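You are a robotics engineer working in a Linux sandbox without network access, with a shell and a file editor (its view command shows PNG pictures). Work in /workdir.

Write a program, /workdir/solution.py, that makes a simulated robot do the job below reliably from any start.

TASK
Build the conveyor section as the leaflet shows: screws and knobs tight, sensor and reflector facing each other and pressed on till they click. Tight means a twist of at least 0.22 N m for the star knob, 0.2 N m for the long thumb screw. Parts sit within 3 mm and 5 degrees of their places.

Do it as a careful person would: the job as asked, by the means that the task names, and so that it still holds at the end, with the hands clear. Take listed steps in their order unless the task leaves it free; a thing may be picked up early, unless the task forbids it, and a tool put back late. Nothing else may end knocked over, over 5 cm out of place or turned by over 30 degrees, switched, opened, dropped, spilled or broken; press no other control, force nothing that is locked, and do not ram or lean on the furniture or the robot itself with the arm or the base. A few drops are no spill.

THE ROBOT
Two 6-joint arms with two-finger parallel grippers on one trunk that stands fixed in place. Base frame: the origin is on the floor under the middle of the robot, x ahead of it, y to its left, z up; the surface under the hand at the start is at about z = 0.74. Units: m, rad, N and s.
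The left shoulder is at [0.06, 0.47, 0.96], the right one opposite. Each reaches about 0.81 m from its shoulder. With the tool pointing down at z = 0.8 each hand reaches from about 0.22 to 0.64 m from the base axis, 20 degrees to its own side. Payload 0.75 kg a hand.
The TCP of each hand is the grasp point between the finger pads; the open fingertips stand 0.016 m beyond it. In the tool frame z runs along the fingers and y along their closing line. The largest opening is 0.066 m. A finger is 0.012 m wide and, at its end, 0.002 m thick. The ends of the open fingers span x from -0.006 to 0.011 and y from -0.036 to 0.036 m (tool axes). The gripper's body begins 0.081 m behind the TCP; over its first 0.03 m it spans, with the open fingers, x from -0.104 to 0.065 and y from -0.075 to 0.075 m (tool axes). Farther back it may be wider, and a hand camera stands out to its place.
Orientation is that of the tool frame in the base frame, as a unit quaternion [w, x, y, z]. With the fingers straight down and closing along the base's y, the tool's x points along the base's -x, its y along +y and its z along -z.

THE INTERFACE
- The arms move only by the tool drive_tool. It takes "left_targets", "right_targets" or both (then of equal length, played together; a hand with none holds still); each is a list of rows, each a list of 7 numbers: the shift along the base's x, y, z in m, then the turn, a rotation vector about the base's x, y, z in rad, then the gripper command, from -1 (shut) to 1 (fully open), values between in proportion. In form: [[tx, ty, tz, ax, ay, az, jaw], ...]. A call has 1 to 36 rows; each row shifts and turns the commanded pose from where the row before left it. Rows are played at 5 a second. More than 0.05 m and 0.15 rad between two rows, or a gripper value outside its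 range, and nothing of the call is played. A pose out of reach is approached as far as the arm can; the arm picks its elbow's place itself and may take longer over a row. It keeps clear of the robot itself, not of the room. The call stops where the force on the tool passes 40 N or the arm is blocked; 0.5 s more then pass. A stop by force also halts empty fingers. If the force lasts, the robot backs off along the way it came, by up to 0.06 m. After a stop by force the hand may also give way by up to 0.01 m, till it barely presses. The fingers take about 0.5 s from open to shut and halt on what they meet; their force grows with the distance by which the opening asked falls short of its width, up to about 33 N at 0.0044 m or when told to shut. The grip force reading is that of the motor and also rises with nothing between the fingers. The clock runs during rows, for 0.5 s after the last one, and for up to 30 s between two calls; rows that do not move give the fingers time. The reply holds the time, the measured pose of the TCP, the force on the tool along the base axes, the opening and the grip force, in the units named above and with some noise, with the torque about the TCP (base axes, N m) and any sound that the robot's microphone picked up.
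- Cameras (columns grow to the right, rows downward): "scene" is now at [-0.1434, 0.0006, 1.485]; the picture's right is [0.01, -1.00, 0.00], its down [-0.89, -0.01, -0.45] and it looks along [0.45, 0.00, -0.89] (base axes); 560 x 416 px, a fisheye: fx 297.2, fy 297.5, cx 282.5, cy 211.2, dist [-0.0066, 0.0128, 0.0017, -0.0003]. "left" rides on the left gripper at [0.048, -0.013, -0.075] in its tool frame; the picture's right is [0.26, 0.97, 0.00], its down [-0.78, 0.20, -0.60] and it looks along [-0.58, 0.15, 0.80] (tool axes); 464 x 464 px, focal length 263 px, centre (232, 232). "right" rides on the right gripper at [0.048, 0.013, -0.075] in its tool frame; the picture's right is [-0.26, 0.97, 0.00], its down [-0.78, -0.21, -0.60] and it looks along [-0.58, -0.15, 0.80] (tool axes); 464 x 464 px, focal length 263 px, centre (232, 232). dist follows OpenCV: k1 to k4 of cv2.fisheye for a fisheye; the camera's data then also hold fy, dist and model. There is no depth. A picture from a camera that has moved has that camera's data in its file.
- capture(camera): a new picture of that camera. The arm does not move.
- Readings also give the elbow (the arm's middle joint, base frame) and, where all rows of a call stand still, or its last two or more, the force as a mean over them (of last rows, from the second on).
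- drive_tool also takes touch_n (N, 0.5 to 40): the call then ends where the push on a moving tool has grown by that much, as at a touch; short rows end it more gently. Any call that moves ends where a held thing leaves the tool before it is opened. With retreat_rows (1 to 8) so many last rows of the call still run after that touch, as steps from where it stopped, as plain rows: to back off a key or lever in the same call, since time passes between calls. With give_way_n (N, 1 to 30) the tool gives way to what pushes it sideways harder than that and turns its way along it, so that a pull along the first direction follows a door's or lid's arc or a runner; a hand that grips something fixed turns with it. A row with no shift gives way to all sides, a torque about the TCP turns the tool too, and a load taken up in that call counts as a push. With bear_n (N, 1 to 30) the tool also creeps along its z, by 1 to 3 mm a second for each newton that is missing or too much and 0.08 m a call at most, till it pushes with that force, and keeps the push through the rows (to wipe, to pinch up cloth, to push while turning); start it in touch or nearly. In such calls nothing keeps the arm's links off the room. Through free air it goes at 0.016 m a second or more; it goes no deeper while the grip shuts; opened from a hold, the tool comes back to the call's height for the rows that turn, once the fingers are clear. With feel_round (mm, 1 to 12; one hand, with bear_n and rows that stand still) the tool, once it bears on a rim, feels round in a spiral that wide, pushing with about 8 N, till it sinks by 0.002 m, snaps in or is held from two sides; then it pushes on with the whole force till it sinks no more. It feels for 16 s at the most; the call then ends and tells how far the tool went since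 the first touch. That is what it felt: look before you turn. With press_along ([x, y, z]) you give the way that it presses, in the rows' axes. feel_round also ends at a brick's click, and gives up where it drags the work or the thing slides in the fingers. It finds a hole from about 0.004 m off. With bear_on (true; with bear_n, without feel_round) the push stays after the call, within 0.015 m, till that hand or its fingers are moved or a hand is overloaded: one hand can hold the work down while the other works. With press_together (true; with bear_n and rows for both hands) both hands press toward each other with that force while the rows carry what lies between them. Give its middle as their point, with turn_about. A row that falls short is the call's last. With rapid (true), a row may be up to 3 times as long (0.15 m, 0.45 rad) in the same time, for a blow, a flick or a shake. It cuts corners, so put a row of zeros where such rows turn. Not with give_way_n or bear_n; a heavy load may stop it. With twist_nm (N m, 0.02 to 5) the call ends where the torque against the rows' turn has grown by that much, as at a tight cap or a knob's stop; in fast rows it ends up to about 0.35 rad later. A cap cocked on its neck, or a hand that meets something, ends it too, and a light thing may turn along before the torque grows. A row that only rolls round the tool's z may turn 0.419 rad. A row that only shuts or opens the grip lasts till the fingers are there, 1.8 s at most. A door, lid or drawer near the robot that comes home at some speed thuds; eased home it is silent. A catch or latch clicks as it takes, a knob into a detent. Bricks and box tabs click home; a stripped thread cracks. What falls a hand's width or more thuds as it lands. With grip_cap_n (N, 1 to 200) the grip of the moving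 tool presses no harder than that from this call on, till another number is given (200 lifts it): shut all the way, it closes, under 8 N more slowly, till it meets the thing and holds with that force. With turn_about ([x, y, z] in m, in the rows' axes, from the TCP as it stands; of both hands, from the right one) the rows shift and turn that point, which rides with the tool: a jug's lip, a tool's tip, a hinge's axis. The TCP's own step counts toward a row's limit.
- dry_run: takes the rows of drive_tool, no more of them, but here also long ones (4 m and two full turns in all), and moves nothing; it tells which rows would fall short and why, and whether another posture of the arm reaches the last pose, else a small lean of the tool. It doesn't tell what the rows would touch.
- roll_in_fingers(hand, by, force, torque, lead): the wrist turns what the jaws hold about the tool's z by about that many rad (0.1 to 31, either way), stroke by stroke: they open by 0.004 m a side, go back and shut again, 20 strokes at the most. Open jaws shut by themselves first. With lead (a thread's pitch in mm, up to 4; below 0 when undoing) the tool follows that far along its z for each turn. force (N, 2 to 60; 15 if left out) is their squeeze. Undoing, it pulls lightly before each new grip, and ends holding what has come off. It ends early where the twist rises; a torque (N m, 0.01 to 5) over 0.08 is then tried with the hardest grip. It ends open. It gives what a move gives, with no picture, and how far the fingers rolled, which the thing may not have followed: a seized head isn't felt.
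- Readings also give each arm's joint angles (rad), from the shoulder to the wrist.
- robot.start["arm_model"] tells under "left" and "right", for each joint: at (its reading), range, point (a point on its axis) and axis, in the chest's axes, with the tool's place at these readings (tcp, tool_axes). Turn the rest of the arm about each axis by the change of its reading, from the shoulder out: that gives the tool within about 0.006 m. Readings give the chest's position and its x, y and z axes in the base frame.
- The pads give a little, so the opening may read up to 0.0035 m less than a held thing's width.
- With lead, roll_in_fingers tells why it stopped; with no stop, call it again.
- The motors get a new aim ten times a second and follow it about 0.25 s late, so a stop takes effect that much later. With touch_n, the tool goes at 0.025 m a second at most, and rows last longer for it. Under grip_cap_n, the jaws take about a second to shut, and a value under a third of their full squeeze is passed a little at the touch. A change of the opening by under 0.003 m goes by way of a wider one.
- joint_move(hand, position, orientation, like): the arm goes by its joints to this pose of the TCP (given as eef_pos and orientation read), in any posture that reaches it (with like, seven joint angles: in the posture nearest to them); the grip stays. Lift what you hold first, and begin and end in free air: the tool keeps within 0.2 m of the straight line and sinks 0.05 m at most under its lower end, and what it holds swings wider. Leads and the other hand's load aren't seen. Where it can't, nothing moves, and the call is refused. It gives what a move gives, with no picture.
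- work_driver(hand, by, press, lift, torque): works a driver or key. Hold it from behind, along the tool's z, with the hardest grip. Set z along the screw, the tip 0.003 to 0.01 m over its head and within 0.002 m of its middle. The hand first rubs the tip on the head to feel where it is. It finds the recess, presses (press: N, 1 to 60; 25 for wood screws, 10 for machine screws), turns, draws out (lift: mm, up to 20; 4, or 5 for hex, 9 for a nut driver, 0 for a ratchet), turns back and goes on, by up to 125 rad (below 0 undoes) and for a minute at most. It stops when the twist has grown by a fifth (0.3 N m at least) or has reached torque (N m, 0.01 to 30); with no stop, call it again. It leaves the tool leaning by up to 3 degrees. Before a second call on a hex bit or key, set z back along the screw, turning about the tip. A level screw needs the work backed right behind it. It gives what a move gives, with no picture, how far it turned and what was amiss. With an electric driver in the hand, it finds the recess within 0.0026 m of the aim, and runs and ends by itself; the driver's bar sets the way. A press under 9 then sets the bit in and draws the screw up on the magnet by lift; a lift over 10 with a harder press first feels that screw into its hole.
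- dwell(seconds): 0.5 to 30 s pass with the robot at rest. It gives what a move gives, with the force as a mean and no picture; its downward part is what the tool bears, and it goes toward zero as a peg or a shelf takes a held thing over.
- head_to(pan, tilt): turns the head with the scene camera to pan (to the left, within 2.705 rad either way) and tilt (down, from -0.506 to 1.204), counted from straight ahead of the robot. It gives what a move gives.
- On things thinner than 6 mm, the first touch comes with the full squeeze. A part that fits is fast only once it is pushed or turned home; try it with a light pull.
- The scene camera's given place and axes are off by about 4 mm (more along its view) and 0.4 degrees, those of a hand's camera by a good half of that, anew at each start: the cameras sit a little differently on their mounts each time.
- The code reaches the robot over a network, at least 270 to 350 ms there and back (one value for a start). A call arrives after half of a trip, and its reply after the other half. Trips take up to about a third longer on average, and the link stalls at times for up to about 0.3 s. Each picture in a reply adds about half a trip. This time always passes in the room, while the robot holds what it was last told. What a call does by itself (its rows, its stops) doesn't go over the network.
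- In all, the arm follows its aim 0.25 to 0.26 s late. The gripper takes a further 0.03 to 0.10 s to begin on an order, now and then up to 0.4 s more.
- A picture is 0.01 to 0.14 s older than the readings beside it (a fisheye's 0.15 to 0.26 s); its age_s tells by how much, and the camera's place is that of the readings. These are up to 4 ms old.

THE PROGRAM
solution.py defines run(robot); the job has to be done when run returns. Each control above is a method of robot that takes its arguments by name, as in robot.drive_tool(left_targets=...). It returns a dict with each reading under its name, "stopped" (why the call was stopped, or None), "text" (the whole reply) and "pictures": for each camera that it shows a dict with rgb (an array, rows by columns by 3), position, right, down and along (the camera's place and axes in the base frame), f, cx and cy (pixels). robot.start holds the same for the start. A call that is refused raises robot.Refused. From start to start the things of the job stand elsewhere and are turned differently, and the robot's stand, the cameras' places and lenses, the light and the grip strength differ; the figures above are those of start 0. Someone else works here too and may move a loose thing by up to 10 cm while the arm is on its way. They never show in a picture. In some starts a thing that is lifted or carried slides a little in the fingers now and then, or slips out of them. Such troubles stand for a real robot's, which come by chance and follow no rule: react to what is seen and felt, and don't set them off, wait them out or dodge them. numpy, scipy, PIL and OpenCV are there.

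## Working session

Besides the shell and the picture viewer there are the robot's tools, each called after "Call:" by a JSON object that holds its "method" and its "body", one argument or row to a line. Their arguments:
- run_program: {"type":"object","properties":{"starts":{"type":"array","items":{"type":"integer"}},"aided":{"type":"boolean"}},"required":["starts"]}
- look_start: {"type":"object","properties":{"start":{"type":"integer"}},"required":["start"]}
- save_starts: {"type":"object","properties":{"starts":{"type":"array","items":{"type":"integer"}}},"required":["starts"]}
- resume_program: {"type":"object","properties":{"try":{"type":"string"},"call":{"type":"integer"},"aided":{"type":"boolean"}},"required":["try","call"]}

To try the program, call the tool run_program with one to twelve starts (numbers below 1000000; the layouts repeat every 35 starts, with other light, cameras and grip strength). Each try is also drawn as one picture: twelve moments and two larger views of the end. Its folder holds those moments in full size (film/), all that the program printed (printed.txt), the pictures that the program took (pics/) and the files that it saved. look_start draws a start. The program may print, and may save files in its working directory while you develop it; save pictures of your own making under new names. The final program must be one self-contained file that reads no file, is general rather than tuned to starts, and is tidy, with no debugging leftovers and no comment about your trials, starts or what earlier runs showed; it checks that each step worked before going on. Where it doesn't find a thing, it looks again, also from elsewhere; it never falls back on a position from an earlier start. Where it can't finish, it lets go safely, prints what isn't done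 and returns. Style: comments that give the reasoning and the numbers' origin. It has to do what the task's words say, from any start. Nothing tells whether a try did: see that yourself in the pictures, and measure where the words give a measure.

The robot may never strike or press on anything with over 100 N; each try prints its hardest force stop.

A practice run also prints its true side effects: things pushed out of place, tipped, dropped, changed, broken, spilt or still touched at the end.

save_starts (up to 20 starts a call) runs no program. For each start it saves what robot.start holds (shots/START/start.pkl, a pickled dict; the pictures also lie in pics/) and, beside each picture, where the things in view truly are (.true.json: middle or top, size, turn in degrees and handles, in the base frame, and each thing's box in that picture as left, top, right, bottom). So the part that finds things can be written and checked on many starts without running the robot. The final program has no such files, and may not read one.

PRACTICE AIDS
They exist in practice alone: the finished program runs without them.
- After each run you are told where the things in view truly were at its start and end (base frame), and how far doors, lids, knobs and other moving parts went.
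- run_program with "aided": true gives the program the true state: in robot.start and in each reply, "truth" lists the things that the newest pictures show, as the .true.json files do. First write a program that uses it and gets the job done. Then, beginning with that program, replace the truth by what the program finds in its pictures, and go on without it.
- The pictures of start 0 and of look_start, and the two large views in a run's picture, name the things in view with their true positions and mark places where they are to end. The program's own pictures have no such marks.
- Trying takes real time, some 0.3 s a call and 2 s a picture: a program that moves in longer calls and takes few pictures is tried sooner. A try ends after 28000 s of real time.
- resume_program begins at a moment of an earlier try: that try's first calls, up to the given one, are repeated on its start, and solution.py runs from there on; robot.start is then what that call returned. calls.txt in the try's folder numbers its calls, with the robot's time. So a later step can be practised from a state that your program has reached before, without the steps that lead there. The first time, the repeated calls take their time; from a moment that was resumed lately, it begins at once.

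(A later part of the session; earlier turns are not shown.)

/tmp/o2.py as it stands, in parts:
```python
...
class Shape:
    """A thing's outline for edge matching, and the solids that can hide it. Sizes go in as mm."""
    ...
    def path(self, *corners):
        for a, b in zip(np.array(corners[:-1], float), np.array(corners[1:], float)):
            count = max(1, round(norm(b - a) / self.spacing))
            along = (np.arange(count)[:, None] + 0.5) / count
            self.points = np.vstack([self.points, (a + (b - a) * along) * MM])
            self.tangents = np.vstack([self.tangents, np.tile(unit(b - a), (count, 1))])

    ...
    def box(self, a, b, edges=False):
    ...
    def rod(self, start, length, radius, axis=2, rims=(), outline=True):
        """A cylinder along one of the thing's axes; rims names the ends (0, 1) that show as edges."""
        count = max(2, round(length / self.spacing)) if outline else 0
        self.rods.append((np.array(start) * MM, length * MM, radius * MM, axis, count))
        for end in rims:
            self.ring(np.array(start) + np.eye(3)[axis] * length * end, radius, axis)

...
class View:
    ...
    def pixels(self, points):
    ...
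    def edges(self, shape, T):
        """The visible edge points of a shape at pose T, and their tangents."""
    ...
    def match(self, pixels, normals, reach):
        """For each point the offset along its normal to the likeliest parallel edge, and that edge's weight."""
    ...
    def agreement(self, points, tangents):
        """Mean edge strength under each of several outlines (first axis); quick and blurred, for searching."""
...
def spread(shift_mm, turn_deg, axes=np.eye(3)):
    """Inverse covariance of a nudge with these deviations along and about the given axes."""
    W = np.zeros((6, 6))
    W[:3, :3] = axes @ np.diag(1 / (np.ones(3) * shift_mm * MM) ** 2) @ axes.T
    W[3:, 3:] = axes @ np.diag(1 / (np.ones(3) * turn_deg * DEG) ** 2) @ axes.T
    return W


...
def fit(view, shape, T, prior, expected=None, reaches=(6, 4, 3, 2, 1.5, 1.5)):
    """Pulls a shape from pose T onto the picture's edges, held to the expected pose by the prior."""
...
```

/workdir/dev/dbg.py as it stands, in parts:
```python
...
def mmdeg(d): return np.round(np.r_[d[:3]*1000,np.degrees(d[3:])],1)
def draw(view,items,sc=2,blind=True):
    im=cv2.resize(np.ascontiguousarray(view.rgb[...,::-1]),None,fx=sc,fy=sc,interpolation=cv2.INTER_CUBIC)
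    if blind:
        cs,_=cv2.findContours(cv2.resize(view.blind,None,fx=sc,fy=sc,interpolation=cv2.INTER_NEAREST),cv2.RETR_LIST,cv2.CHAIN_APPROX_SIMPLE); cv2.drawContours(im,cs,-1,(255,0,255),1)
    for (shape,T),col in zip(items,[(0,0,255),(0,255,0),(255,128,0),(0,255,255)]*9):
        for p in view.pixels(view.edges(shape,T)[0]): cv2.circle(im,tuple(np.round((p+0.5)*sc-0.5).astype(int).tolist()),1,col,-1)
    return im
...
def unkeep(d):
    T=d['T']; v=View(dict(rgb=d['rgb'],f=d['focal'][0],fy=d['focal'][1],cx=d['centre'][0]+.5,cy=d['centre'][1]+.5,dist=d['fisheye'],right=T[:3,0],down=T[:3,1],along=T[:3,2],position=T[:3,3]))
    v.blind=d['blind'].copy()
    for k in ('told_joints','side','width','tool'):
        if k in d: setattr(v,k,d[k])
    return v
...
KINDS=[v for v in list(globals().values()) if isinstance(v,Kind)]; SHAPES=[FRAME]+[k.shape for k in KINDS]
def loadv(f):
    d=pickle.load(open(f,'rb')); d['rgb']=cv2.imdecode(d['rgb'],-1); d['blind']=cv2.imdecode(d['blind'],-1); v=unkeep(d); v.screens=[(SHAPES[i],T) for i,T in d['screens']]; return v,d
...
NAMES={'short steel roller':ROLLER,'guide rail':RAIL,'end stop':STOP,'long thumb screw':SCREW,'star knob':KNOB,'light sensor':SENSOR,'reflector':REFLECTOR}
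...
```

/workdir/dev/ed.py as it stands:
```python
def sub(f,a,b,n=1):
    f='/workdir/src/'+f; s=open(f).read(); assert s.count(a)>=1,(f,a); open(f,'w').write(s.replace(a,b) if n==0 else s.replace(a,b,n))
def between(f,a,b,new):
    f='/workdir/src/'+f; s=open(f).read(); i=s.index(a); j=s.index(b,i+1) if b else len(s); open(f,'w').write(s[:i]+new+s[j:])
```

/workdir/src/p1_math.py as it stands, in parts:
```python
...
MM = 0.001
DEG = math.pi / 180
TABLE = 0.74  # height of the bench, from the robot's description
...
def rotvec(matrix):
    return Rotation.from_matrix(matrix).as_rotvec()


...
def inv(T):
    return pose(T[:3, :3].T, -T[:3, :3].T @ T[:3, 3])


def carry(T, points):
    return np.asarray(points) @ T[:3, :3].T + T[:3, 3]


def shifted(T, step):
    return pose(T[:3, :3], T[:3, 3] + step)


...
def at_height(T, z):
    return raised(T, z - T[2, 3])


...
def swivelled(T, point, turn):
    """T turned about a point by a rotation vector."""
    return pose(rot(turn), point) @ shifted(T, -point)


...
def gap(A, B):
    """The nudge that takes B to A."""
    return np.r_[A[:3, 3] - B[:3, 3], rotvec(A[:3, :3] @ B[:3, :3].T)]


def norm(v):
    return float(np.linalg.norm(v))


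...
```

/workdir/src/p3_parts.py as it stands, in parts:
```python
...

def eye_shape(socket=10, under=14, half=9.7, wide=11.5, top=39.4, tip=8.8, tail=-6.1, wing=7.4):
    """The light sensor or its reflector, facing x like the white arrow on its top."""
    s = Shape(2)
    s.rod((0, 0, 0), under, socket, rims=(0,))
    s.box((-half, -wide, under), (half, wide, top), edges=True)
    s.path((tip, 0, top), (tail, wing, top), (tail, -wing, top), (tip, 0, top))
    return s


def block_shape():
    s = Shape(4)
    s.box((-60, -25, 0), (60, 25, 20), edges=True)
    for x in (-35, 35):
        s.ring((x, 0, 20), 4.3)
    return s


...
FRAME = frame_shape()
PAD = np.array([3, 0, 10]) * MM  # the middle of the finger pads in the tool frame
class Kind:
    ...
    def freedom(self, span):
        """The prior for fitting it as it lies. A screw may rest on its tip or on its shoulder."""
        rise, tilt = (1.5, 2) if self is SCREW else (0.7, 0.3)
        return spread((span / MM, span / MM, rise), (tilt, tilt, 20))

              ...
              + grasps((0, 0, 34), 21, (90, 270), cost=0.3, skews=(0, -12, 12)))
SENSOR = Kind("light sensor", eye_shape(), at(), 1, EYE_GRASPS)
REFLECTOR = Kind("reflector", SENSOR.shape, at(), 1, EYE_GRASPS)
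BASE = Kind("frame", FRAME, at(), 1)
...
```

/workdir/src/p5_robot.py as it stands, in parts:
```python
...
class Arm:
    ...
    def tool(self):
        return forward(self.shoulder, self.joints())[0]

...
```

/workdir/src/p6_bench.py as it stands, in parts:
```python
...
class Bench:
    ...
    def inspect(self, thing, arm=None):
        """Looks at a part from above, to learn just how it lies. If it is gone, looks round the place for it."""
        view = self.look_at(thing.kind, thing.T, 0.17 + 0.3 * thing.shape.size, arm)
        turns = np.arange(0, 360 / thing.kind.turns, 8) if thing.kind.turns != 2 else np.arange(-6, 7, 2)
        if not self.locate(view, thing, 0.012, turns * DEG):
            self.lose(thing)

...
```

View /workdir/dev/m.png

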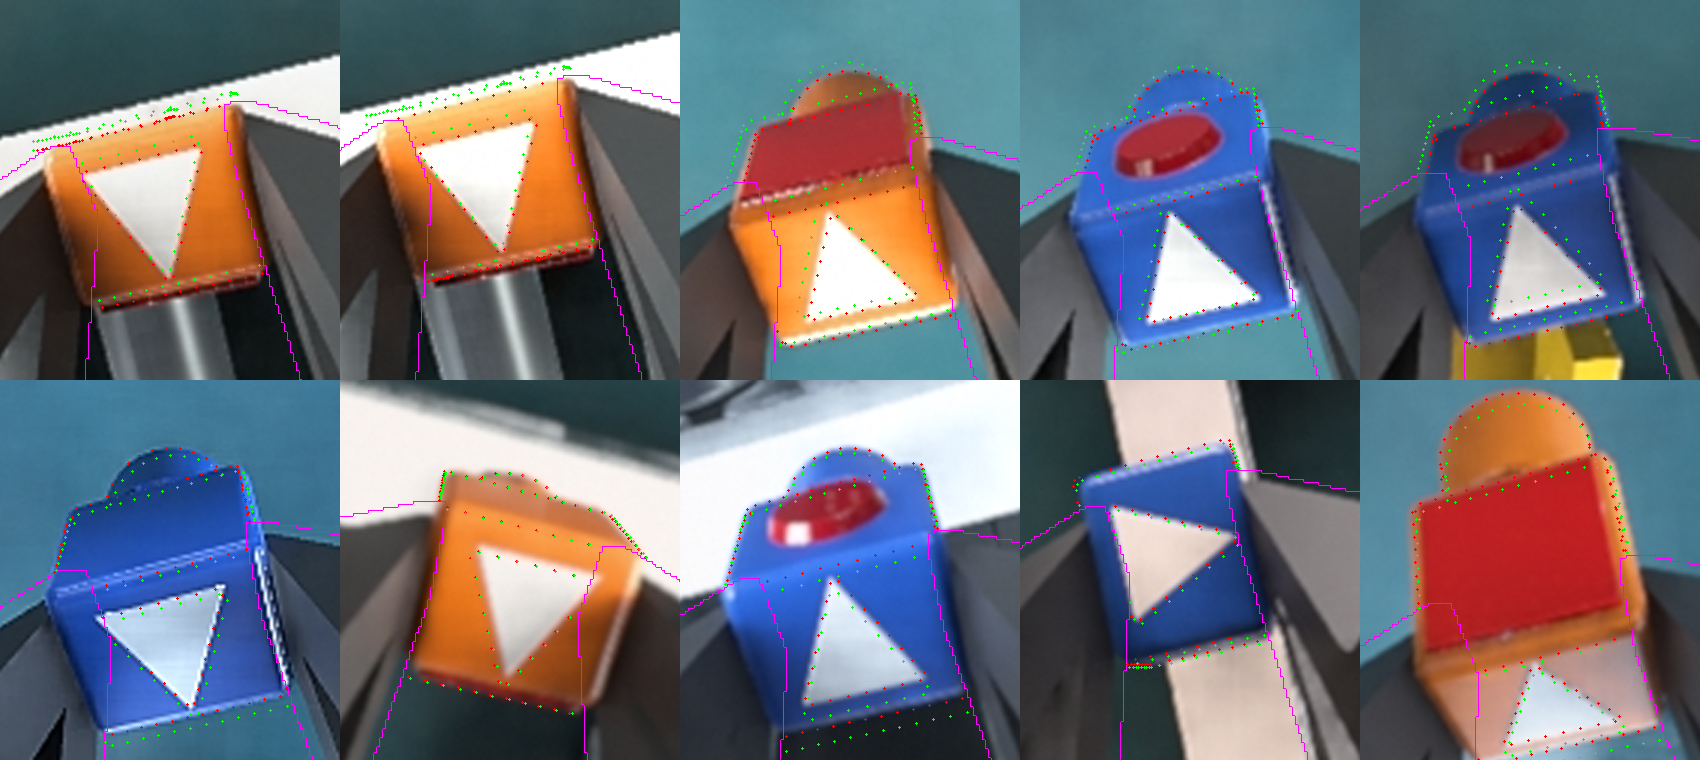

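```bash
cd /workdir; cat > /tmp/a.py <<'E'
import glob,re
data=[]
for f in sorted(glob.glob('runs/03[0-9]_start*/log.txt')+glob.glob('runs/02[5-8]_start*/log.txt')):
    L=open(f).read().split('\n'); first=False
    for i,l in enumerate(L):
        if l.startswith('  grip '): first=True
        m=re.match(r'\s*[\d.]+ p(\d+) (held |seated |)(light sensor|reflector) (\w+) score ([\d.]+)',l)
        if m and (m[2]!='held ' or first) and float(m[5])>0.4: data.append((f[:-7]+'v/%03d.pkl'%int(m[1]),m[2].strip(),m[3]))
        if 'held' in l: first=False
pickle.dump(data,open('dev/eyes.pkl','wb'))
import collections; print(collections.Counter((a,b) for _,a,b in data))
def eye2(kind,socket=10,under=14,half=10,wide=12,top=40,r=2,tip=8.8,tail=-6.1,wing=7.4,arrow=40.2,face=11,side=9.5,low=17,high=37,lens=7,lz=27,lx=12.5):
    s=Shape(2)
    s.rod((0,0,0),under+r,socket,rims=(0,))
    a,b=np.array([-half,-wide,under],float),np.array([half,wide,top],float)
    for axis,along in enumerate(np.eye(3)):
        s.box(a+r*(1-along),b-r*(1-along))
        for corner in product(*[(a[k]+r,b[k]-r)[:1+(k!=axis)] for k in range(3)]):
            s.rod(corner,(b-a)[axis]-2*r,r,axis)
    s.path((tip,0,arrow),(tail,wing,arrow),(tail,-wing,arrow),(tip,0,arrow))
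    if kind=='reflector':
        s.path(*[(face,m*side,z) for m,z in ((-1,low),(1,low),(1,high),(-1,high),(-1,low))]); s.box((0,-side,low),(face,side,high))
    else: s.rod((half,0,lz),lx-half,lens,0,rims=(0,1))
    return s
ims=[]
for f,w,k in [d for d in data if d[1]=='held'][:40]:
    v,d=loadv(f); S=eye2(k)
    a=fit(v,S,d['ref'],spread(1.5,.5),reaches=(8,5,3,2,1.5,1.5))
    im=draw(v,[(S,a.T)],3); c=(v.pixels(carry(a.T,S.middle))*3).astype(int)
    im=im[c[1]-190:c[1]+190,c[0]-170:c[0]+170].copy(); cv2.putText(im,'%.2f'%a.score,(3,14),0,.5,(0,255,255)); ims.append(im)
cv2.imwrite('dev/m.png',np.vstack([np.hstack(ims[k:k+5]) for k in (5,10,15)]))
E
cat src/p*.py dev/dbg.py /tmp/a.py > /tmp/t.py; python3 /tmp/t.py
```

```text
Counter({('', 'reflector'): 50, ('', 'light sensor'): 30, ('held', 'reflector'): 23, ('held', 'light sensor'): 15, ('seated', 'reflector'): 6, ('seated', 'light sensor'): 6})
```

View /workdir/dev/m.png

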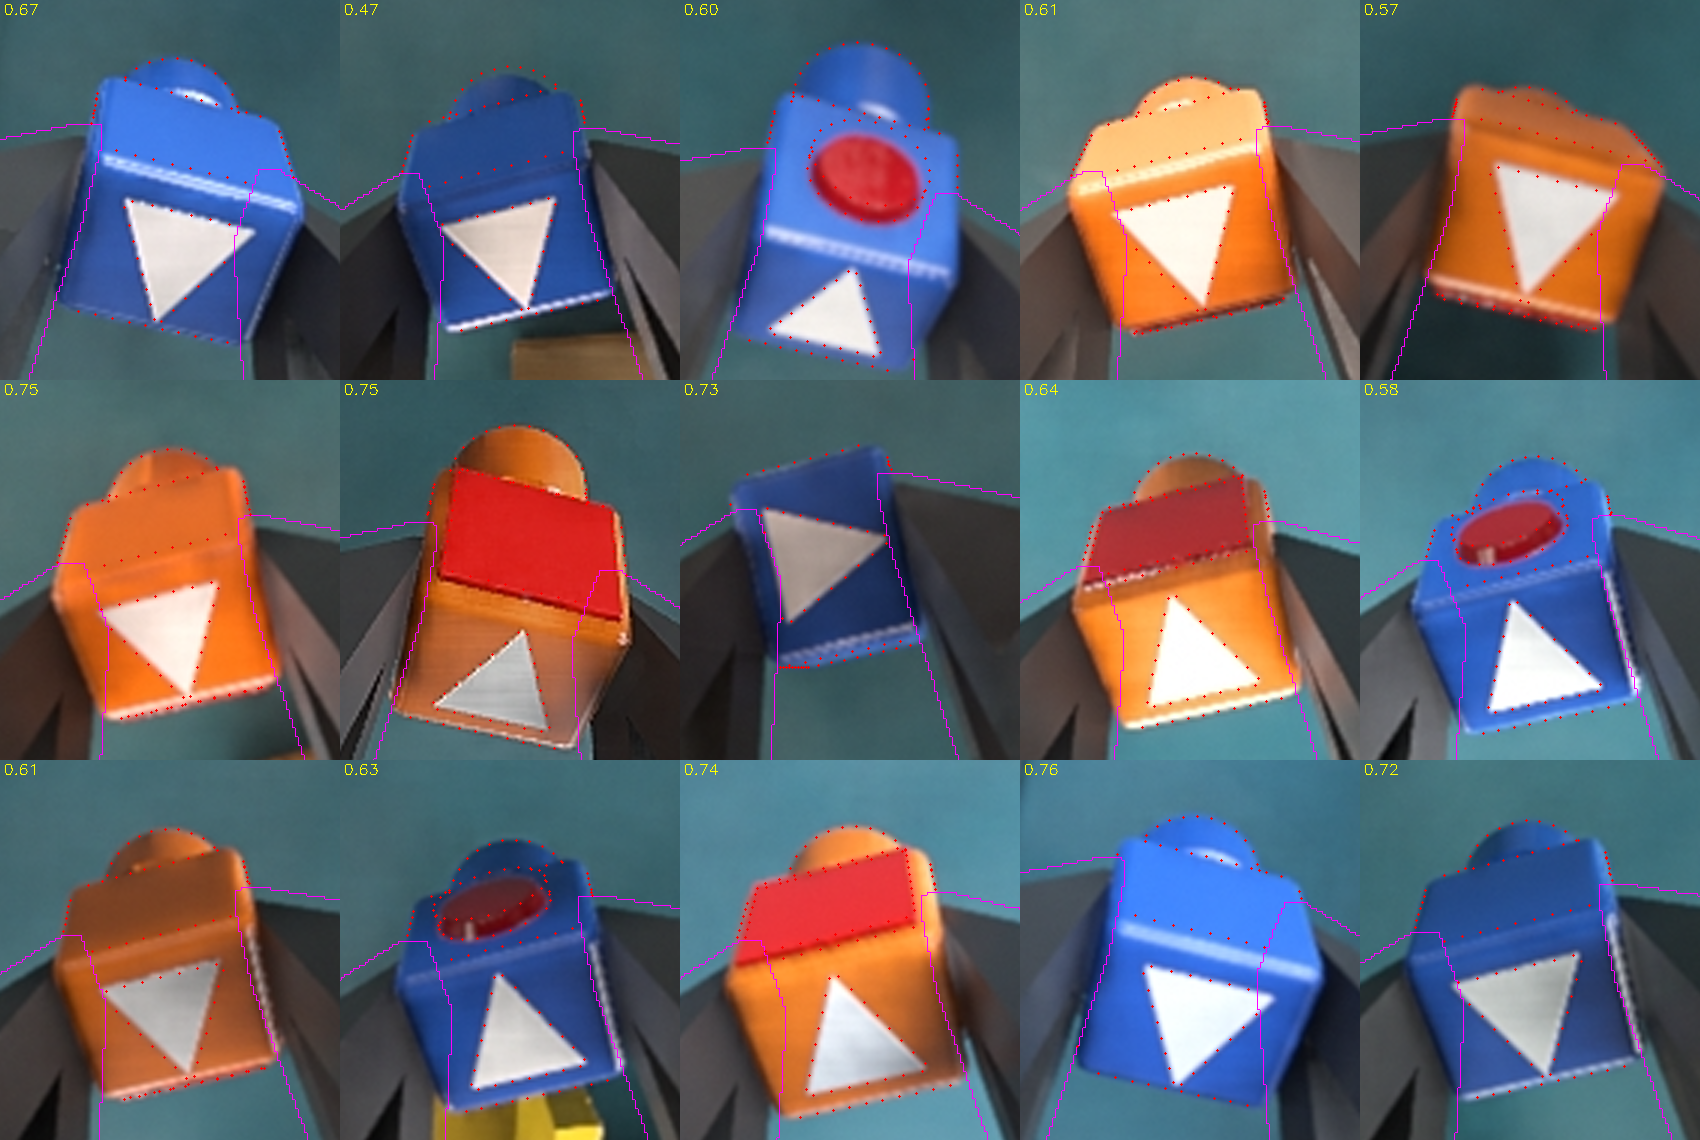

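```bash
cd /workdir; cat > /tmp/a.py <<'E'
def eye2(kind,socket=10,under=14,half=10,wide=12,top=40,r=1.5,tip=9,tail=-6.1,wing=7.6,arrow=40.2,face=11,side=9.5,low=17,high=37,lens=6,lz=27,lx=12.5):
    s=Shape(2)
    s.rod((0,0,0),under+r,socket,rims=(0,))
    a,b=np.array([-half,-wide,under],float),np.array([half,wide,top],float)
    for axis,along in enumerate(np.eye(3)):
        s.box(a+r*(1-along),b-r*(1-along))
        for corner in product(*[(a[k]+r,b[k]-r)[:1+(k!=axis)] for k in range(3)]):
            s.rod(corner,(b-a)[axis]-2*r,r,axis)
    s.path((tip,0,arrow),(tail,wing,arrow),(tail,-wing,arrow),(tip,0,arrow))
    if kind=='reflector':
        s.path(*[(face,m*side,z) for m,z in ((-1,low),(1,low),(1,high),(-1,high),(-1,low))]); s.box((0,-side,low),(face,side,high))
    else: s.rod((half,0,lz),lx-half,lens,0,rims=(0,1))
    return s
import inspect
P={k:v.default for k,v in list(inspect.signature(eye2).parameters.items())[1:]}
data=pickle.load(open('dev/eyes.pkl','rb')); V=[]
for f,w,k in data:
    if '110' in f or w=='seated': continue
    v,d=loadv(f); v.screens=[]
    if w=='held': prior,exp=spread(1.2,.6),d['ref']
    else: prior,exp=SENSOR.freedom(.01),at_height(d['found'],TABLE)
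    a=fit(v,eye2(k),d['found'],prior,exp,reaches=(6,4,3,2,1.5,1.5)); V.append([v,k,w,prior,exp,a.T])
V=[x for x in V if x[2]=='held']+[x for x in V if x[2]!='held'][::2]
def ev(P,upd=False):
    S={k:eye2(k,**P) for k in ('reflector','light sensor')}; t=0
    for x in V:
        v,k,w,prior,exp,T=x; a=fit(v,S[k],T,prior,exp,reaches=(1.5,1.5)); g=gap(a.T,exp)
        t+=a.score-0.004*min(g@prior@g,12)
        if upd: x[5]=a.T
    return t/len(V)
best=ev(P,1); print(len(V),best)
for step in (.6,.3,.3,.15):
    for k in P:
        for sg in (1,-1):
            moved=False
            while True:
                Q={**P,k:P[k]+sg*step}; e=ev(Q) if Q['r']>.5 else 0
                if e>best+2e-4: P,best,moved=Q,e,True
                else: break
            if moved: break
    best=ev(P,1); print(step,'%.3f'%best,{k:round(v,2) for k,v in P.items()},flush=True)
S={k:eye2(k,**P) for k in ('reflector','light sensor')}
o=[]
for v,k,w,prior,exp,T in V:
    if w=='held':
        axes=v.tool[:3,:3]; a=fit(v,S[k],T,spread((4,1,4),(.5,8,1),axes),exp,reaches=(3,2,1.5,1.5)); b=fit(v,SENSOR.shape,T,spread((4,1,4),(.5,8,1),axes),exp,reaches=(3,2,1.5,1.5))
        o.append(np.r_[mmdeg(gap(inv(v.tool)@a.T,inv(v.tool)@exp))[[0,2,4]],a.score,mmdeg(gap(inv(v.tool)@b.T,inv(v.tool)@exp))[[0,2,4]],b.score])
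print(np.mean(o,0),np.std(o,0))
E
cat src/p*.py dev/dbg.py /tmp/a.py > /tmp/t.py; time python3 /tmp/t.py
```

```text
74 0.6622007905575025
0.6 0.693 {'socket': 10, 'under': 14, 'half': 10, 'wide': 12, 'top': 40, 'r': 1.5, 'tip': 7.8, 'tail': -6.1, 'wing': 7.6, 'arrow': 40.2, 'face': 11, 'side': 9.5, 'low': 17, 'high': 37.6, 'lens': 6, 'lz': 28.8, 'lx': 11.9}
0.3 0.705 {'socket': 10, 'under': 14, 'half': 9.7, 'wide': 12, 'top': 40.3, 'r': 1.5, 'tip': 8.1, 'tail': -6.4, 'wing': 7.6, 'arrow': 40.2, 'face': 11.3, 'side': 9.8, 'low': 17.6, 'high': 37.6, 'lens': 6, 'lz': 28.2, 'lx': 11.9}
0.3 0.708 {'socket': 10, 'under': 13.7, 'half': 9.7, 'wide': 12, 'top': 40.3, 'r': 1.5, 'tip': 8.1, 'tail': -6.1, 'wing': 7.3, 'arrow': 40.2, 'face': 11.3, 'side': 9.8, 'low': 17.6, 'high': 37.6, 'lens': 6.3, 'lz': 28.2, 'lx': 11.9}
0.15 0.718 {'socket': 9.85, 'under': 13.85, 'half': 9.85, 'wide': 12, 'top': 40.15, 'r': 1.65, 'tip': 8.4, 'tail': -6.1, 'wing': 7.3, 'arrow': 40.05, 'face': 11.3, 'side': 9.65, 'low': 17.6, 'high': 37.6, 'lens': 6.3, 'lz': 28.2, 'lx': 11.9}
[-0.37  1.09  0.18  0.76 -0.54  1.04  0.2   0.67] [1.01 1.02 0.58 0.08 0.95 1.19 1.09 0.1 ]
real	1m10.245s
user	1m9.723s
sys	0m0.686s
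```

```bash
cd /workdir; cat > /tmp/e.py <<'E'
exec(open('/workdir/dev/ed.py').read())
between('p3_parts.py','def eye_shape','def block_shape','''def eye_shape(lens, socket=9.9, low=(-9.9, -12, 13.9), high=(9.9, 12, 40.1), bend=1.6):
    """The light sensor or its reflector: a box with rounded edges on a socket. Its red lens or panel faces x,
    like the white arrow on its top."""
    s = Shape(2)
    s.rod((0, 0, 0), low[2] + bend, socket, rims=(0,))
    for axis, along in enumerate(np.eye(3)):
        s.box(low + bend * (1 - along), high - bend * (1 - along))
        for corner in product(*[(low[k] + bend, high[k] - bend)[:1 + (k != axis)] for k in range(3)]):
            s.rod(corner, high[axis] - low[axis] - 2 * bend, bend, axis)
    s.path(*[(x, y, high[2]) for x, y in ((8.4, 0), (-6.1, 7.3), (-6.1, -7.3), (8.4, 0))])
    if lens:
        s.rod((high[0], 0, 28.2), 2, 6.3, axis=0, rims=(0, 1))
    else:
        s.box((0, -9.65, 17.6), (11.3, 9.65, 37.6))
        s.path(*[(11.3, m * 9.65, z) for m, z in ((-1, 17.6), (1, 17.6), (1, 37.6), (-1, 37.6), (-1, 17.6))])
    return s


''')
sub('p3_parts.py','"light sensor", eye_shape()','"light sensor", eye_shape(lens=True)')
sub('p3_parts.py','"reflector", SENSOR.shape','"reflector", eye_shape(lens=False)')
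E
python3 /tmp/e.py; cat > /tmp/a.py <<'E'
K={k.name:k for k in KINDS}
for r,n in (('031_start70',213),('031_start70',215),('031_start70',225),('031_start70',241),('031_start74',174),('031_start74',190),('031_start74',192),('031_start106',66),('031_start106',72),('031_start107',92),('031_start80',28),('030_start42',95),('030_start42',77),('031_start99',220),('030_start47',98),('031_start99',210),('030_start38',80),('031_start110',66),('031_start110',90)):
    view,d=loadv('runs/%s/v/%03d.pkl'%(r,n)); thing=K[d['what'][5:]]
    axes,pads,expected=view.tool[:3,:3],carry(view.tool,PAD),d['ref']
    lever=np.eye(6); lever[:3,3:]=-np.cross(np.eye(3),expected[:3,3]-pads).T
    tight, loose = (lever.T @ spread(shift, turn, axes) @ lever for shift, turn in (((1, 0.5, 0.4), (0.3, 0.5, 1)), ((4, 0.5, 4), (0.3, 8, 1))))
    found=fit(view,thing.shape,expected,tight,reaches=(10,7,5,3,2,1.5,1.5))
    steps = np.arange(-10, 10.1, 1.25) * MM
    slides = np.array([axes @ (x, 0, z) for x in steps for z in steps])
    starts = []
    for swing in np.arange(-18, 18.1, 1.5) * DEG:
        T = swivelled(found.T, pads, axes[:, 1] * swing)
        points, tangents = view.edges(thing.shape, T)
        some = slice(None, None, 1 + len(points) // 120)
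        scores = view.agreement(points[some] + slides[:, None], tangents[some])
        starts.append((scores.max(), shifted(T, slides[np.argmax(scores)])))
    def rel(T):
        D=inv(view.tool)@T@inv(expected)@view.tool
        return np.round(np.r_[(carry(D,PAD)-PAD)[[0,2]]/MM,rotvec(D[:3,:3])[1]/DEG],1)
    print(r,n,'%.2f'%found.score,rel(found.T),end=' | ')
    for _, T in sorted(starts, key=lambda s: -s[0])[:3]+[(0,found.T)]:
        a=fit(view,thing.shape,T,loose,expected,reaches=(4,3,2,1.5,1.5)); print('%.2f'%a.score,rel(a.T),end=' ')
    print()
E
cat src/p*.py dev/dbg.py /tmp/a.py > /tmp/t.py; python3 /tmp/t.py
```

```text
031_start70 213 0.76 [-1.4  0.1  0. ] | 0.83 [-2.4  2.1  0.2] 0.83 [-2.4  2.1  0.2] 0.83 [-2.4  2.1  0.2] 0.83 [-2.4  2.1  0.2] 
031_start70 215 0.63 [ 0.8 -0.1  0.7] | 0.64 [ 0.9 -0.4  1.5] 0.84 [ 2.4 -4.1  1.6] 0.84 [ 2.5 -4.1  1.6] 0.64 [ 0.9 -0.4  1.5] 
031_start70 225 0.59 [ 0.  -0.   0.5] | 0.88 [ 0.8 -1.9  0.9] 0.80 [-1.3  1.3  3.5] 0.80 [-1.3  1.3  3.5] 0.88 [ 0.8 -1.9  0.9] 
031_start70 241 0.66 [-0.4 -0.3  0.4] | 0.85 [ 0.3 -1.9  0.5] 0.81 [-1.7  1.2  3. ] 0.81 [-1.7  1.2  3. ] 0.85 [ 0.3 -1.9  0.5] 
031_start74 174 0.52 [ 0.9  0.2 -0.3] | 0.69 [-1.5  1.3  8.4] 0.69 [-1.5  1.3  8.4] 0.69 [-1.5  1.3  8.4] 0.56 [ 0.5  1.2 -2.4] 
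031_start74 190 0.46 [ 0.5  0.1 -0. ] | 0.67 [-1.1  2.3  8.7] 0.67 [-1.1  2.3  8.7] 0.67 [-1.1  2.3  8.7] 0.58 [-0.2  2.5  2.2] 
031_start74 192 0.44 [ 0.6  0.3 -0. ] | 0.49 [ 0.7  0.9 -3.6] 0.54 [1.7 6.6 2.9] 0.49 [ 0.7  0.9 -3.6] 0.49 [ 0.7  0.9 -3.6] 
031_start106 66 0.55 [-1.   0.3 -0.3] | 0.71 [-2.2  2.5 -0.2] 0.71 [-2.2  2.5 -0.2] 0.71 [-2.2  2.5 -0.2] 0.71 [-2.2  2.5 -0.2] 
031_start106 72 0.61 [-0.4  0.4 -0.4] | 0.72 [-1.2  2.2 -0.3] 0.72 [-1.2  2.2 -0.3] 0.72 [-1.2  2.2 -0.3] 0.72 [-1.2  2.2 -0.3] 
031_start107 92 0.71 [-1.6 -0.2  0.1] | 0.71 [-1.6 -0.2  0.2] 0.71 [-1.6 -0.2  0.2] 0.71 [-1.6 -0.2  0.2] 0.71 [-1.6 -0.2  0.2] 
031_start80 28 0.79 [1.1 0.3 0. ] | 0.84 [0.7 1.2 0.5] 0.84 [0.7 1.2 0.5] 0.84 [0.7 1.2 0.5] 0.84 [0.7 1.2 0.5] 
030_start42 95 0.50 [ 0.5  0.3 -0.4] | 0.73 [-0.5  2.4 -1.2] 0.73 [-0.5  2.4 -1.2] 0.73 [-0.5  2.4 -1.2] 0.73 [-0.5  2.4 -1.2] 
030_start42 77 0.44 [ 0.4  0.3 -0. ] | 0.62 [-1.5  3.3 -1. ] 0.62 [-1.5  3.3 -1. ] 0.62 [-1.5  3.3 -1. ] 0.62 [-1.5  3.3 -1. ] 
031_start99 220 0.48 [ 1.1  0.2 -0.6] | 0.75 [ 0.3  3.  -0.9] 0.75 [ 0.3  3.  -0.9] 0.75 [ 0.3  3.  -0.9] 0.75 [ 0.3  3.  -0.9] 
030_start47 98 0.62 [0.5 0.2 0. ] | 0.73 [-0.7  2.4 -0.8] 0.73 [-0.7  2.4 -0.8] 0.79 [-0.7  3.2  2.7] 0.73 [-0.8  2.5 -0.8] 
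031_start99 210 0.62 [1.6 0.2 0.2] | 0.64 [1.3 0.9 0.9] 0.65 [1.3 0.9 0.9] 0.65 [1.2 0.9 1. ] 0.65 [1.3 0.9 0.9] 
030_start38 80 0.73 [-0.9  0.   0. ] | 0.73 [-1.3  1.   0.5] 0.73 [-1.3  1.   0.5] 0.73 [-1.3  1.   0.5] 0.73 [-1.3  1.   0.5] 
031_start110 66 0.51 [-0.5 -0.  -0.3] | 0.44 [ 1.5 -4.9 -2.7] 0.43 [ 1.5 -4.9 -2.7] 0.44 [ 1.5 -4.9 -2.7] 0.44 [ 1.5 -4.9 -2.7] 
031_start110 90 0.35 [-0.5  0.   0.1] | 0.43 [ 3.  -8.4 -3.1] 0.43 [ 3.  -8.4 -3.1] 0.43 [ 3.  -8.4 -3.1] 0.35 [-0.7  0.3  0.1] 
```

```bash
cd /workdir; cat dev/collect.py; cat > dev/drops.py <<'E'
import glob
K={k.name:k for k in KINDS}
def load_drops():
    out=[]
    for f in sorted(glob.glob('/workdir/runs/031_start1[01]*/drops.pkl')):
        for d in pickle.load(open(f,'rb')):
            d['run']=f[-18:-10]; out.append(d)
    return out
def views_of(d):
    vs=[]
    for k in d['views']:
        k=dict(k); k['rgb']=cv2.imdecode(k['rgb'],-1); k['blind']=cv2.imdecode(k['blind'],-1); v=unkeep(k)
        v.screens=[(FRAME,d['frame'])]+[(K[n].shape,T) for n,T in d['known']]; vs.append(v)
    return vs
def true_one(d):
    ts=[t for tr in d['truth'] for t in tr if NAMES.get(t['name']) is K[d['kind']]]
    kn=[carry(T,K[n].shape.middle) for n,T in d['known'] if n==d['kind']]
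    ts=[t for t in ts if all(norm(np.array(t['centre'])-c)>0.02 for c in kn)]
    return min(ts,key=lambda t:norm(np.array(t['centre'][:2])-d['fell'][:2,3]),default=None)
E
cat > /tmp/a.py <<'E'
D=load_drops(); print(len(D),D[0].keys()); ims=[]
for i,d in enumerate(D):
    t=true_one(d); v=views_of(d)[0]
    c=np.array(t['centre']) if t else d['fell'][:3,3]
    print(i,d['run'],d['kind'],'fell z %.2f'%d['fell'][2,3],t and (np.round(c-np.r_[d['fell'][:2,3],TABLE],3),t['size']),end='\n')
    p=v.pixels(c).astype(int).clip(70,394); im=np.ascontiguousarray(v.rgb[p[1]-70:p[1]+70,p[0]-70:p[0]+70,::-1]); cv2.putText(im,str(i),(2,12),0,.45,(0,255,255)); ims.append(im)
while len(ims)%12: ims.append(ims[0]*0)
cv2.imwrite('dev/m.png',np.vstack([np.hstack(ims[k:k+12]) for k in range(0,len(ims),12)]))
E
cat src/p*.py dev/dbg.py dev/drops.py /tmp/a.py > /tmp/t.py; python3 /tmp/t.py | cut -c1-110 | sed 's/array//; s/ fell//'
```

```text
def collect(robot):
    robot=Counted(robot); job=Job(robot); job.prepare(); out=[]
    try:
        for place in job.places[:[0,2,4][START%3]]: job.fit_part(place)
    except Trouble as t:
        say('TROUBLE',t); job.recover()
    todo=[t for t in job.things if t.kind.grasps and t not in job.fitted.values()]
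    todo.sort(key=lambda t:(t.kind is RAIL)*2+(t.kind is ROLLER)+0.5*RNG.random())
    for thing in todo:
        try:
            job.inspect(thing); plan=job.plan(job.station(thing),job.station(thing,thing.T))
            if not plan: continue
            job.pick(thing,plan); arm=plan.arm
            p=carry(job.rig.frame,(RNG.uniform(-.16,.16),RNG.uniform(-.08,.08),0)); d=p[:2]-arm.shoulder[:2]
            p[:2]=arm.shoulder[:2]+d*min(1,(0.56 if norm(thing.centre[:2]-arm.shoulder[:2])<0.56 else 0.6)/norm(d))
            T=arm.tool(); q=arm.joints()
            turn=arm.azimuth(p)-arm.azimuth(T[:3,3])+(RNG.uniform(-.8,.8) if abs(q[5])<2 else 0)
            goal=pose(rot(EZ*turn)@T[:3,:3],(p[0],p[1],T[2,3]+0.075))
            try: drop_during(arm,lambda:job.go(arm,goal),RNG.uniform(0.25,1.0))
            except Trouble as t: say(t)
            fell=arm.tool()@arm.held; arm.thing=None; job.things.remove(thing); arm.reset_aim(); arm.set_jaws(OPEN)
            arm.move(raised(arm.tool(),0.05)); c=level(carry(fell,thing.shape.middle)[:2],0.02); views=[]; tr=[]
            for yaw,tip,dist in ((0,0,.3),(-50,22,.28),(50,-22,.28)):
                job.go(arm,viewpoint(arm,c,dist,yaw*DEG,0,tip*DEG)); v=job.look(arm); job.sight_frame(v); views.append(v); tr.append(job.rig.last.get('truth'))
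            for v in views: arm.place_view(v)
            out.append(dict(kind=thing.name,fell=fell,truth=tr,keen=arm.keenness,top=job.top,known=[(t.name,t.T) for t in job.things],frame=job.rig.frame,
              views=[keep(v,rgb=cv2.imencode('.png',v.rgb)[1],blind=cv2.imencode('.png',v.blind)[1]) for v in views]))
            pickle.dump(out,open('drops.pkl','wb'))
        except Trouble as t:
            say('TROUBLE',t)
            try: job.recover()
            except Trouble as t: say('TROUBLE',t)
    job.use(None)
if COLLECT: run=collect
70 dict_keys(['kind', 'fell', 'truth', 'keen', 'top', 'known', 'frame', 'views', 'run'])
0 start106 star knob z 0.85 (([ 0.02, -0.08,  0.05]), [0.036, 0.036, 0.025])
1 start106 thumb screw z 0.86 (([ 0.05, -0.14,  0.01]), [0.026, 0.026, 0.071])
2 start106 star knob z 0.77 (([-0.01, -0.02,  0.01]), [0.036, 0.036, 0.025])
3 start106 end stop z 0.81 None
4 start106 reflector z 0.78 None
5 start106 light sensor z 0.83 None
6 start106 roller z 0.84 None
7 start106 roller z 0.84 None
8 start106 roller z 0.84 None
9 start106 roller z 0.84 None
10 start106 guide rail z 0.84 None
11 start107 star knob z 0.84 (([-0.  , -0.  ,  0.01]), [0.036, 0.036, 0.025])
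12 start107 end stop z 0.79 (([ 0.07, -0.1 ,  0.02]), [0.04, 0.112, 0.044])
13 start107 star knob z 0.79 (([ 0.07, -0.11,  0.01]), [0.036, 0.036, 0.025])
14 start107 thumb screw z 0.80 (([0.01, 0.01, 0.01]), [0.026, 0.026, 0.071])
15 start107 reflector z 0.84 (([ 0.04, -0.02,  0.02]), [0.024, 0.02, 0.04])
16 start107 light sensor z 0.76 (([-0.02, -0.04,  0.02]), [0.024, 0.02, 0.04])
17 start107 roller z 0.84 (([-0.02,  0.1 ,  0.02]), [0.156, 0.028, 0.028])
18 start107 roller z 0.85 (([-0.03,  0.06,  0.02]), [0.156, 0.028, 0.028])
19 start107 guide rail z 0.86 (([-0.03,  0.01,  0.01]), [0.292, 0.022, 0.022])
20 start107 guide rail z 0.84 (([-0.01, -0.  ,  0.07]), [0.292, 0.022, 0.022])
21 start108 thumb screw z 0.83 (([0.  , 0.  , 0.01]), [0.026, 0.026, 0.071])
22 start108 star knob z 0.80 (([ 0.04, -0.05,  0.01]), [0.036, 0.036, 0.025])
23 start108 reflector z 0.77 (([ 0.01, -0.02,  0.01]), [0.024, 0.02, 0.04])
24 start108 star knob z 0.77 (([-0.  , -0.01,  0.01]), [0.036, 0.036, 0.025])
25 start108 end stop z 0.82 (([ 0.04, -0.07,  0.02]), [0.04, 0.112, 0.044])
26 start108 light sensor z 0.85 (([-0.04, -0.01,  0.01]), [0.024, 0.02, 0.04])
27 start108 thumb screw z 0.80 (([-0.05, -0.04,  0.01]), [0.026, 0.026, 0.071])
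28 start108 roller z 0.83 (([-0.01,  0.1 ,  0.03]), [0.156, 0.028, 0.028])
29 start108 roller z 0.84 (([0.03, 0.06, 0.03]), [0.156, 0.028, 0.028])
30 start108 roller z 0.85 (([-0.06,  0.02,  0.04]), [0.156, 0.028, 0.028])
31 start108 roller z 0.81 (([-0.01, -0.  ,  0.01]), [0.156, 0.028, 0.028])
32 start108 roller z 0.83 (([0.02, 0.03, 0.06]), [0.156, 0.028, 0.028])
33 start108 guide rail z 0.84 (([-0.07,  0.02,  0.05]), [0.292, 0.022, 0.022])
34 start109 star knob z 0.81 (([ 0.01, -0.08,  0.01]), [0.036, 0.036, 0.025])
35 start109 star knob z 0.84 (([-0.  , -0.  ,  0.05]), [0.036, 0.036, 0.025])
36 start109 thumb screw z 0.81 (([ 0.05, -0.07,  0.01]), [0.026, 0.026, 0.071])
37 start109 light sensor z 0.84 (([-0.01, -0.02,  0.06]), [0.024, 0.02, 0.04])
38 start109 end stop z 0.80 (([ 0.02, -0.09,  0.02]), [0.04, 0.112, 0.044])
39 start109 reflector z 0.79 (([-0.01, -0.07,  0.03]), [0.024, 0.02, 0.04])
40 start109 roller z 0.84 (([0.02, 0.03, 0.04]), [0.156, 0.028, 0.028])
41 start109 roller z 0.84 (([ 0.02, -0.03,  0.04]), [0.156, 0.028, 0.028])
42 start109 roller z 0.87 (([0.05, 0.02, 0.04]), [0.156, 0.028, 0.028])
43 start109 roller z 0.85 (([0.04, 0.  , 0.03]), [0.156, 0.028, 0.028])
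44 start109 guide rail z 0.84 (([-0.  ,  0.  ,  0.08]), [0.292, 0.022, 0.022])
45 start110 star knob z 0.83 (([-0.02,  0.02,  0.01]), [0.036, 0.036, 0.025])
46 start110 light sensor z 0.81 (([-0.05, -0.06,  0.02]), [0.024, 0.02, 0.04])
47 start110 thumb screw z 0.80 (([ 0.06, -0.02,  0.05]), [0.026, 0.026, 0.071])
48 start110 thumb screw z 0.82 (([ 0.05, -0.04,  0.05]), [0.026, 0.026, 0.071])
49 start110 end stop z 0.83 (([ 0.02, -0.07,  0.02]), [0.04, 0.112, 0.044])
50 start110 reflector z 0.84 (([-0.06, -0.01,  0.02]), [0.024, 0.02, 0.04])
51 start110 star knob z 0.84 (([-0.03,  0.04,  0.01]), [0.036, 0.036, 0.025])
52 start110 roller z 0.86 (([0.01, 0.08, 0.02]), [0.156, 0.028, 0.028])
53 start110 roller z 0.84 (([-0.05,  0.01,  0.02]), [0.156, 0.028, 0.028])
54 start110 roller z 0.83 (([0.03, 0.03, 0.02]), [0.156, 0.028, 0.028])
55 start110 guide rail z 0.85 (([-0.05,  0.04,  0.02]), [0.292, 0.022, 0.022])
56 start110 guide rail z 0.85 (([-0.09, -0.01,  0.02]), [0.292, 0.022, 0.022])
57 start111 end stop z 0.83 (([-0.01,  0.01,  0.02]), [0.04, 0.112, 0.044])
58 start111 star knob z 0.81 (([ 0.05, -0.04,  0.01]), [0.036, 0.036, 0.025])
59 start111 thumb screw z 0.78 (([-0.03, -0.07,  0.01]), [0.026, 0.026, 0.071])
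60 start111 light sensor z 0.77 (([ 0.09, -0.1 ,  0.01]), [0.024, 0.02, 0.04])
61 start111 thumb screw z 0.79 (([-0.02, -0.07,  0.01]), [0.026, 0.026, 0.071])
62 start111 reflector z 0.77 (([ 0.06, -0.12,  0.01]), [0.024, 0.02, 0.04])
63 start111 star knob z 0.83 (([ 0.09, -0.01,  0.01]), [0.036, 0.036, 0.025])
64 start111 roller z 0.82 (([-0.03,  0.09,  0.02]), [0.156, 0.028, 0.028])
65 start111 roller z 0.84 (([0.03, 0.05, 0.03]), [0.156, 0.028, 0.028])
66 start111 roller z 0.83 (([0.02, 0.03, 0.03]), [0.156, 0.028, 0.028])
67 start111 roller z 0.81 (([ 0.02, -0.05,  0.03]), [0.156, 0.028, 0.028])
68 start111 roller z 0.86 (([0.04, 0.01, 0.03]), [0.156, 0.028, 0.028])
69 start111 guide rail z 0.85 (([-0.06,  0.02,  0.03]), [0.292, 0.022, 0.022])
```

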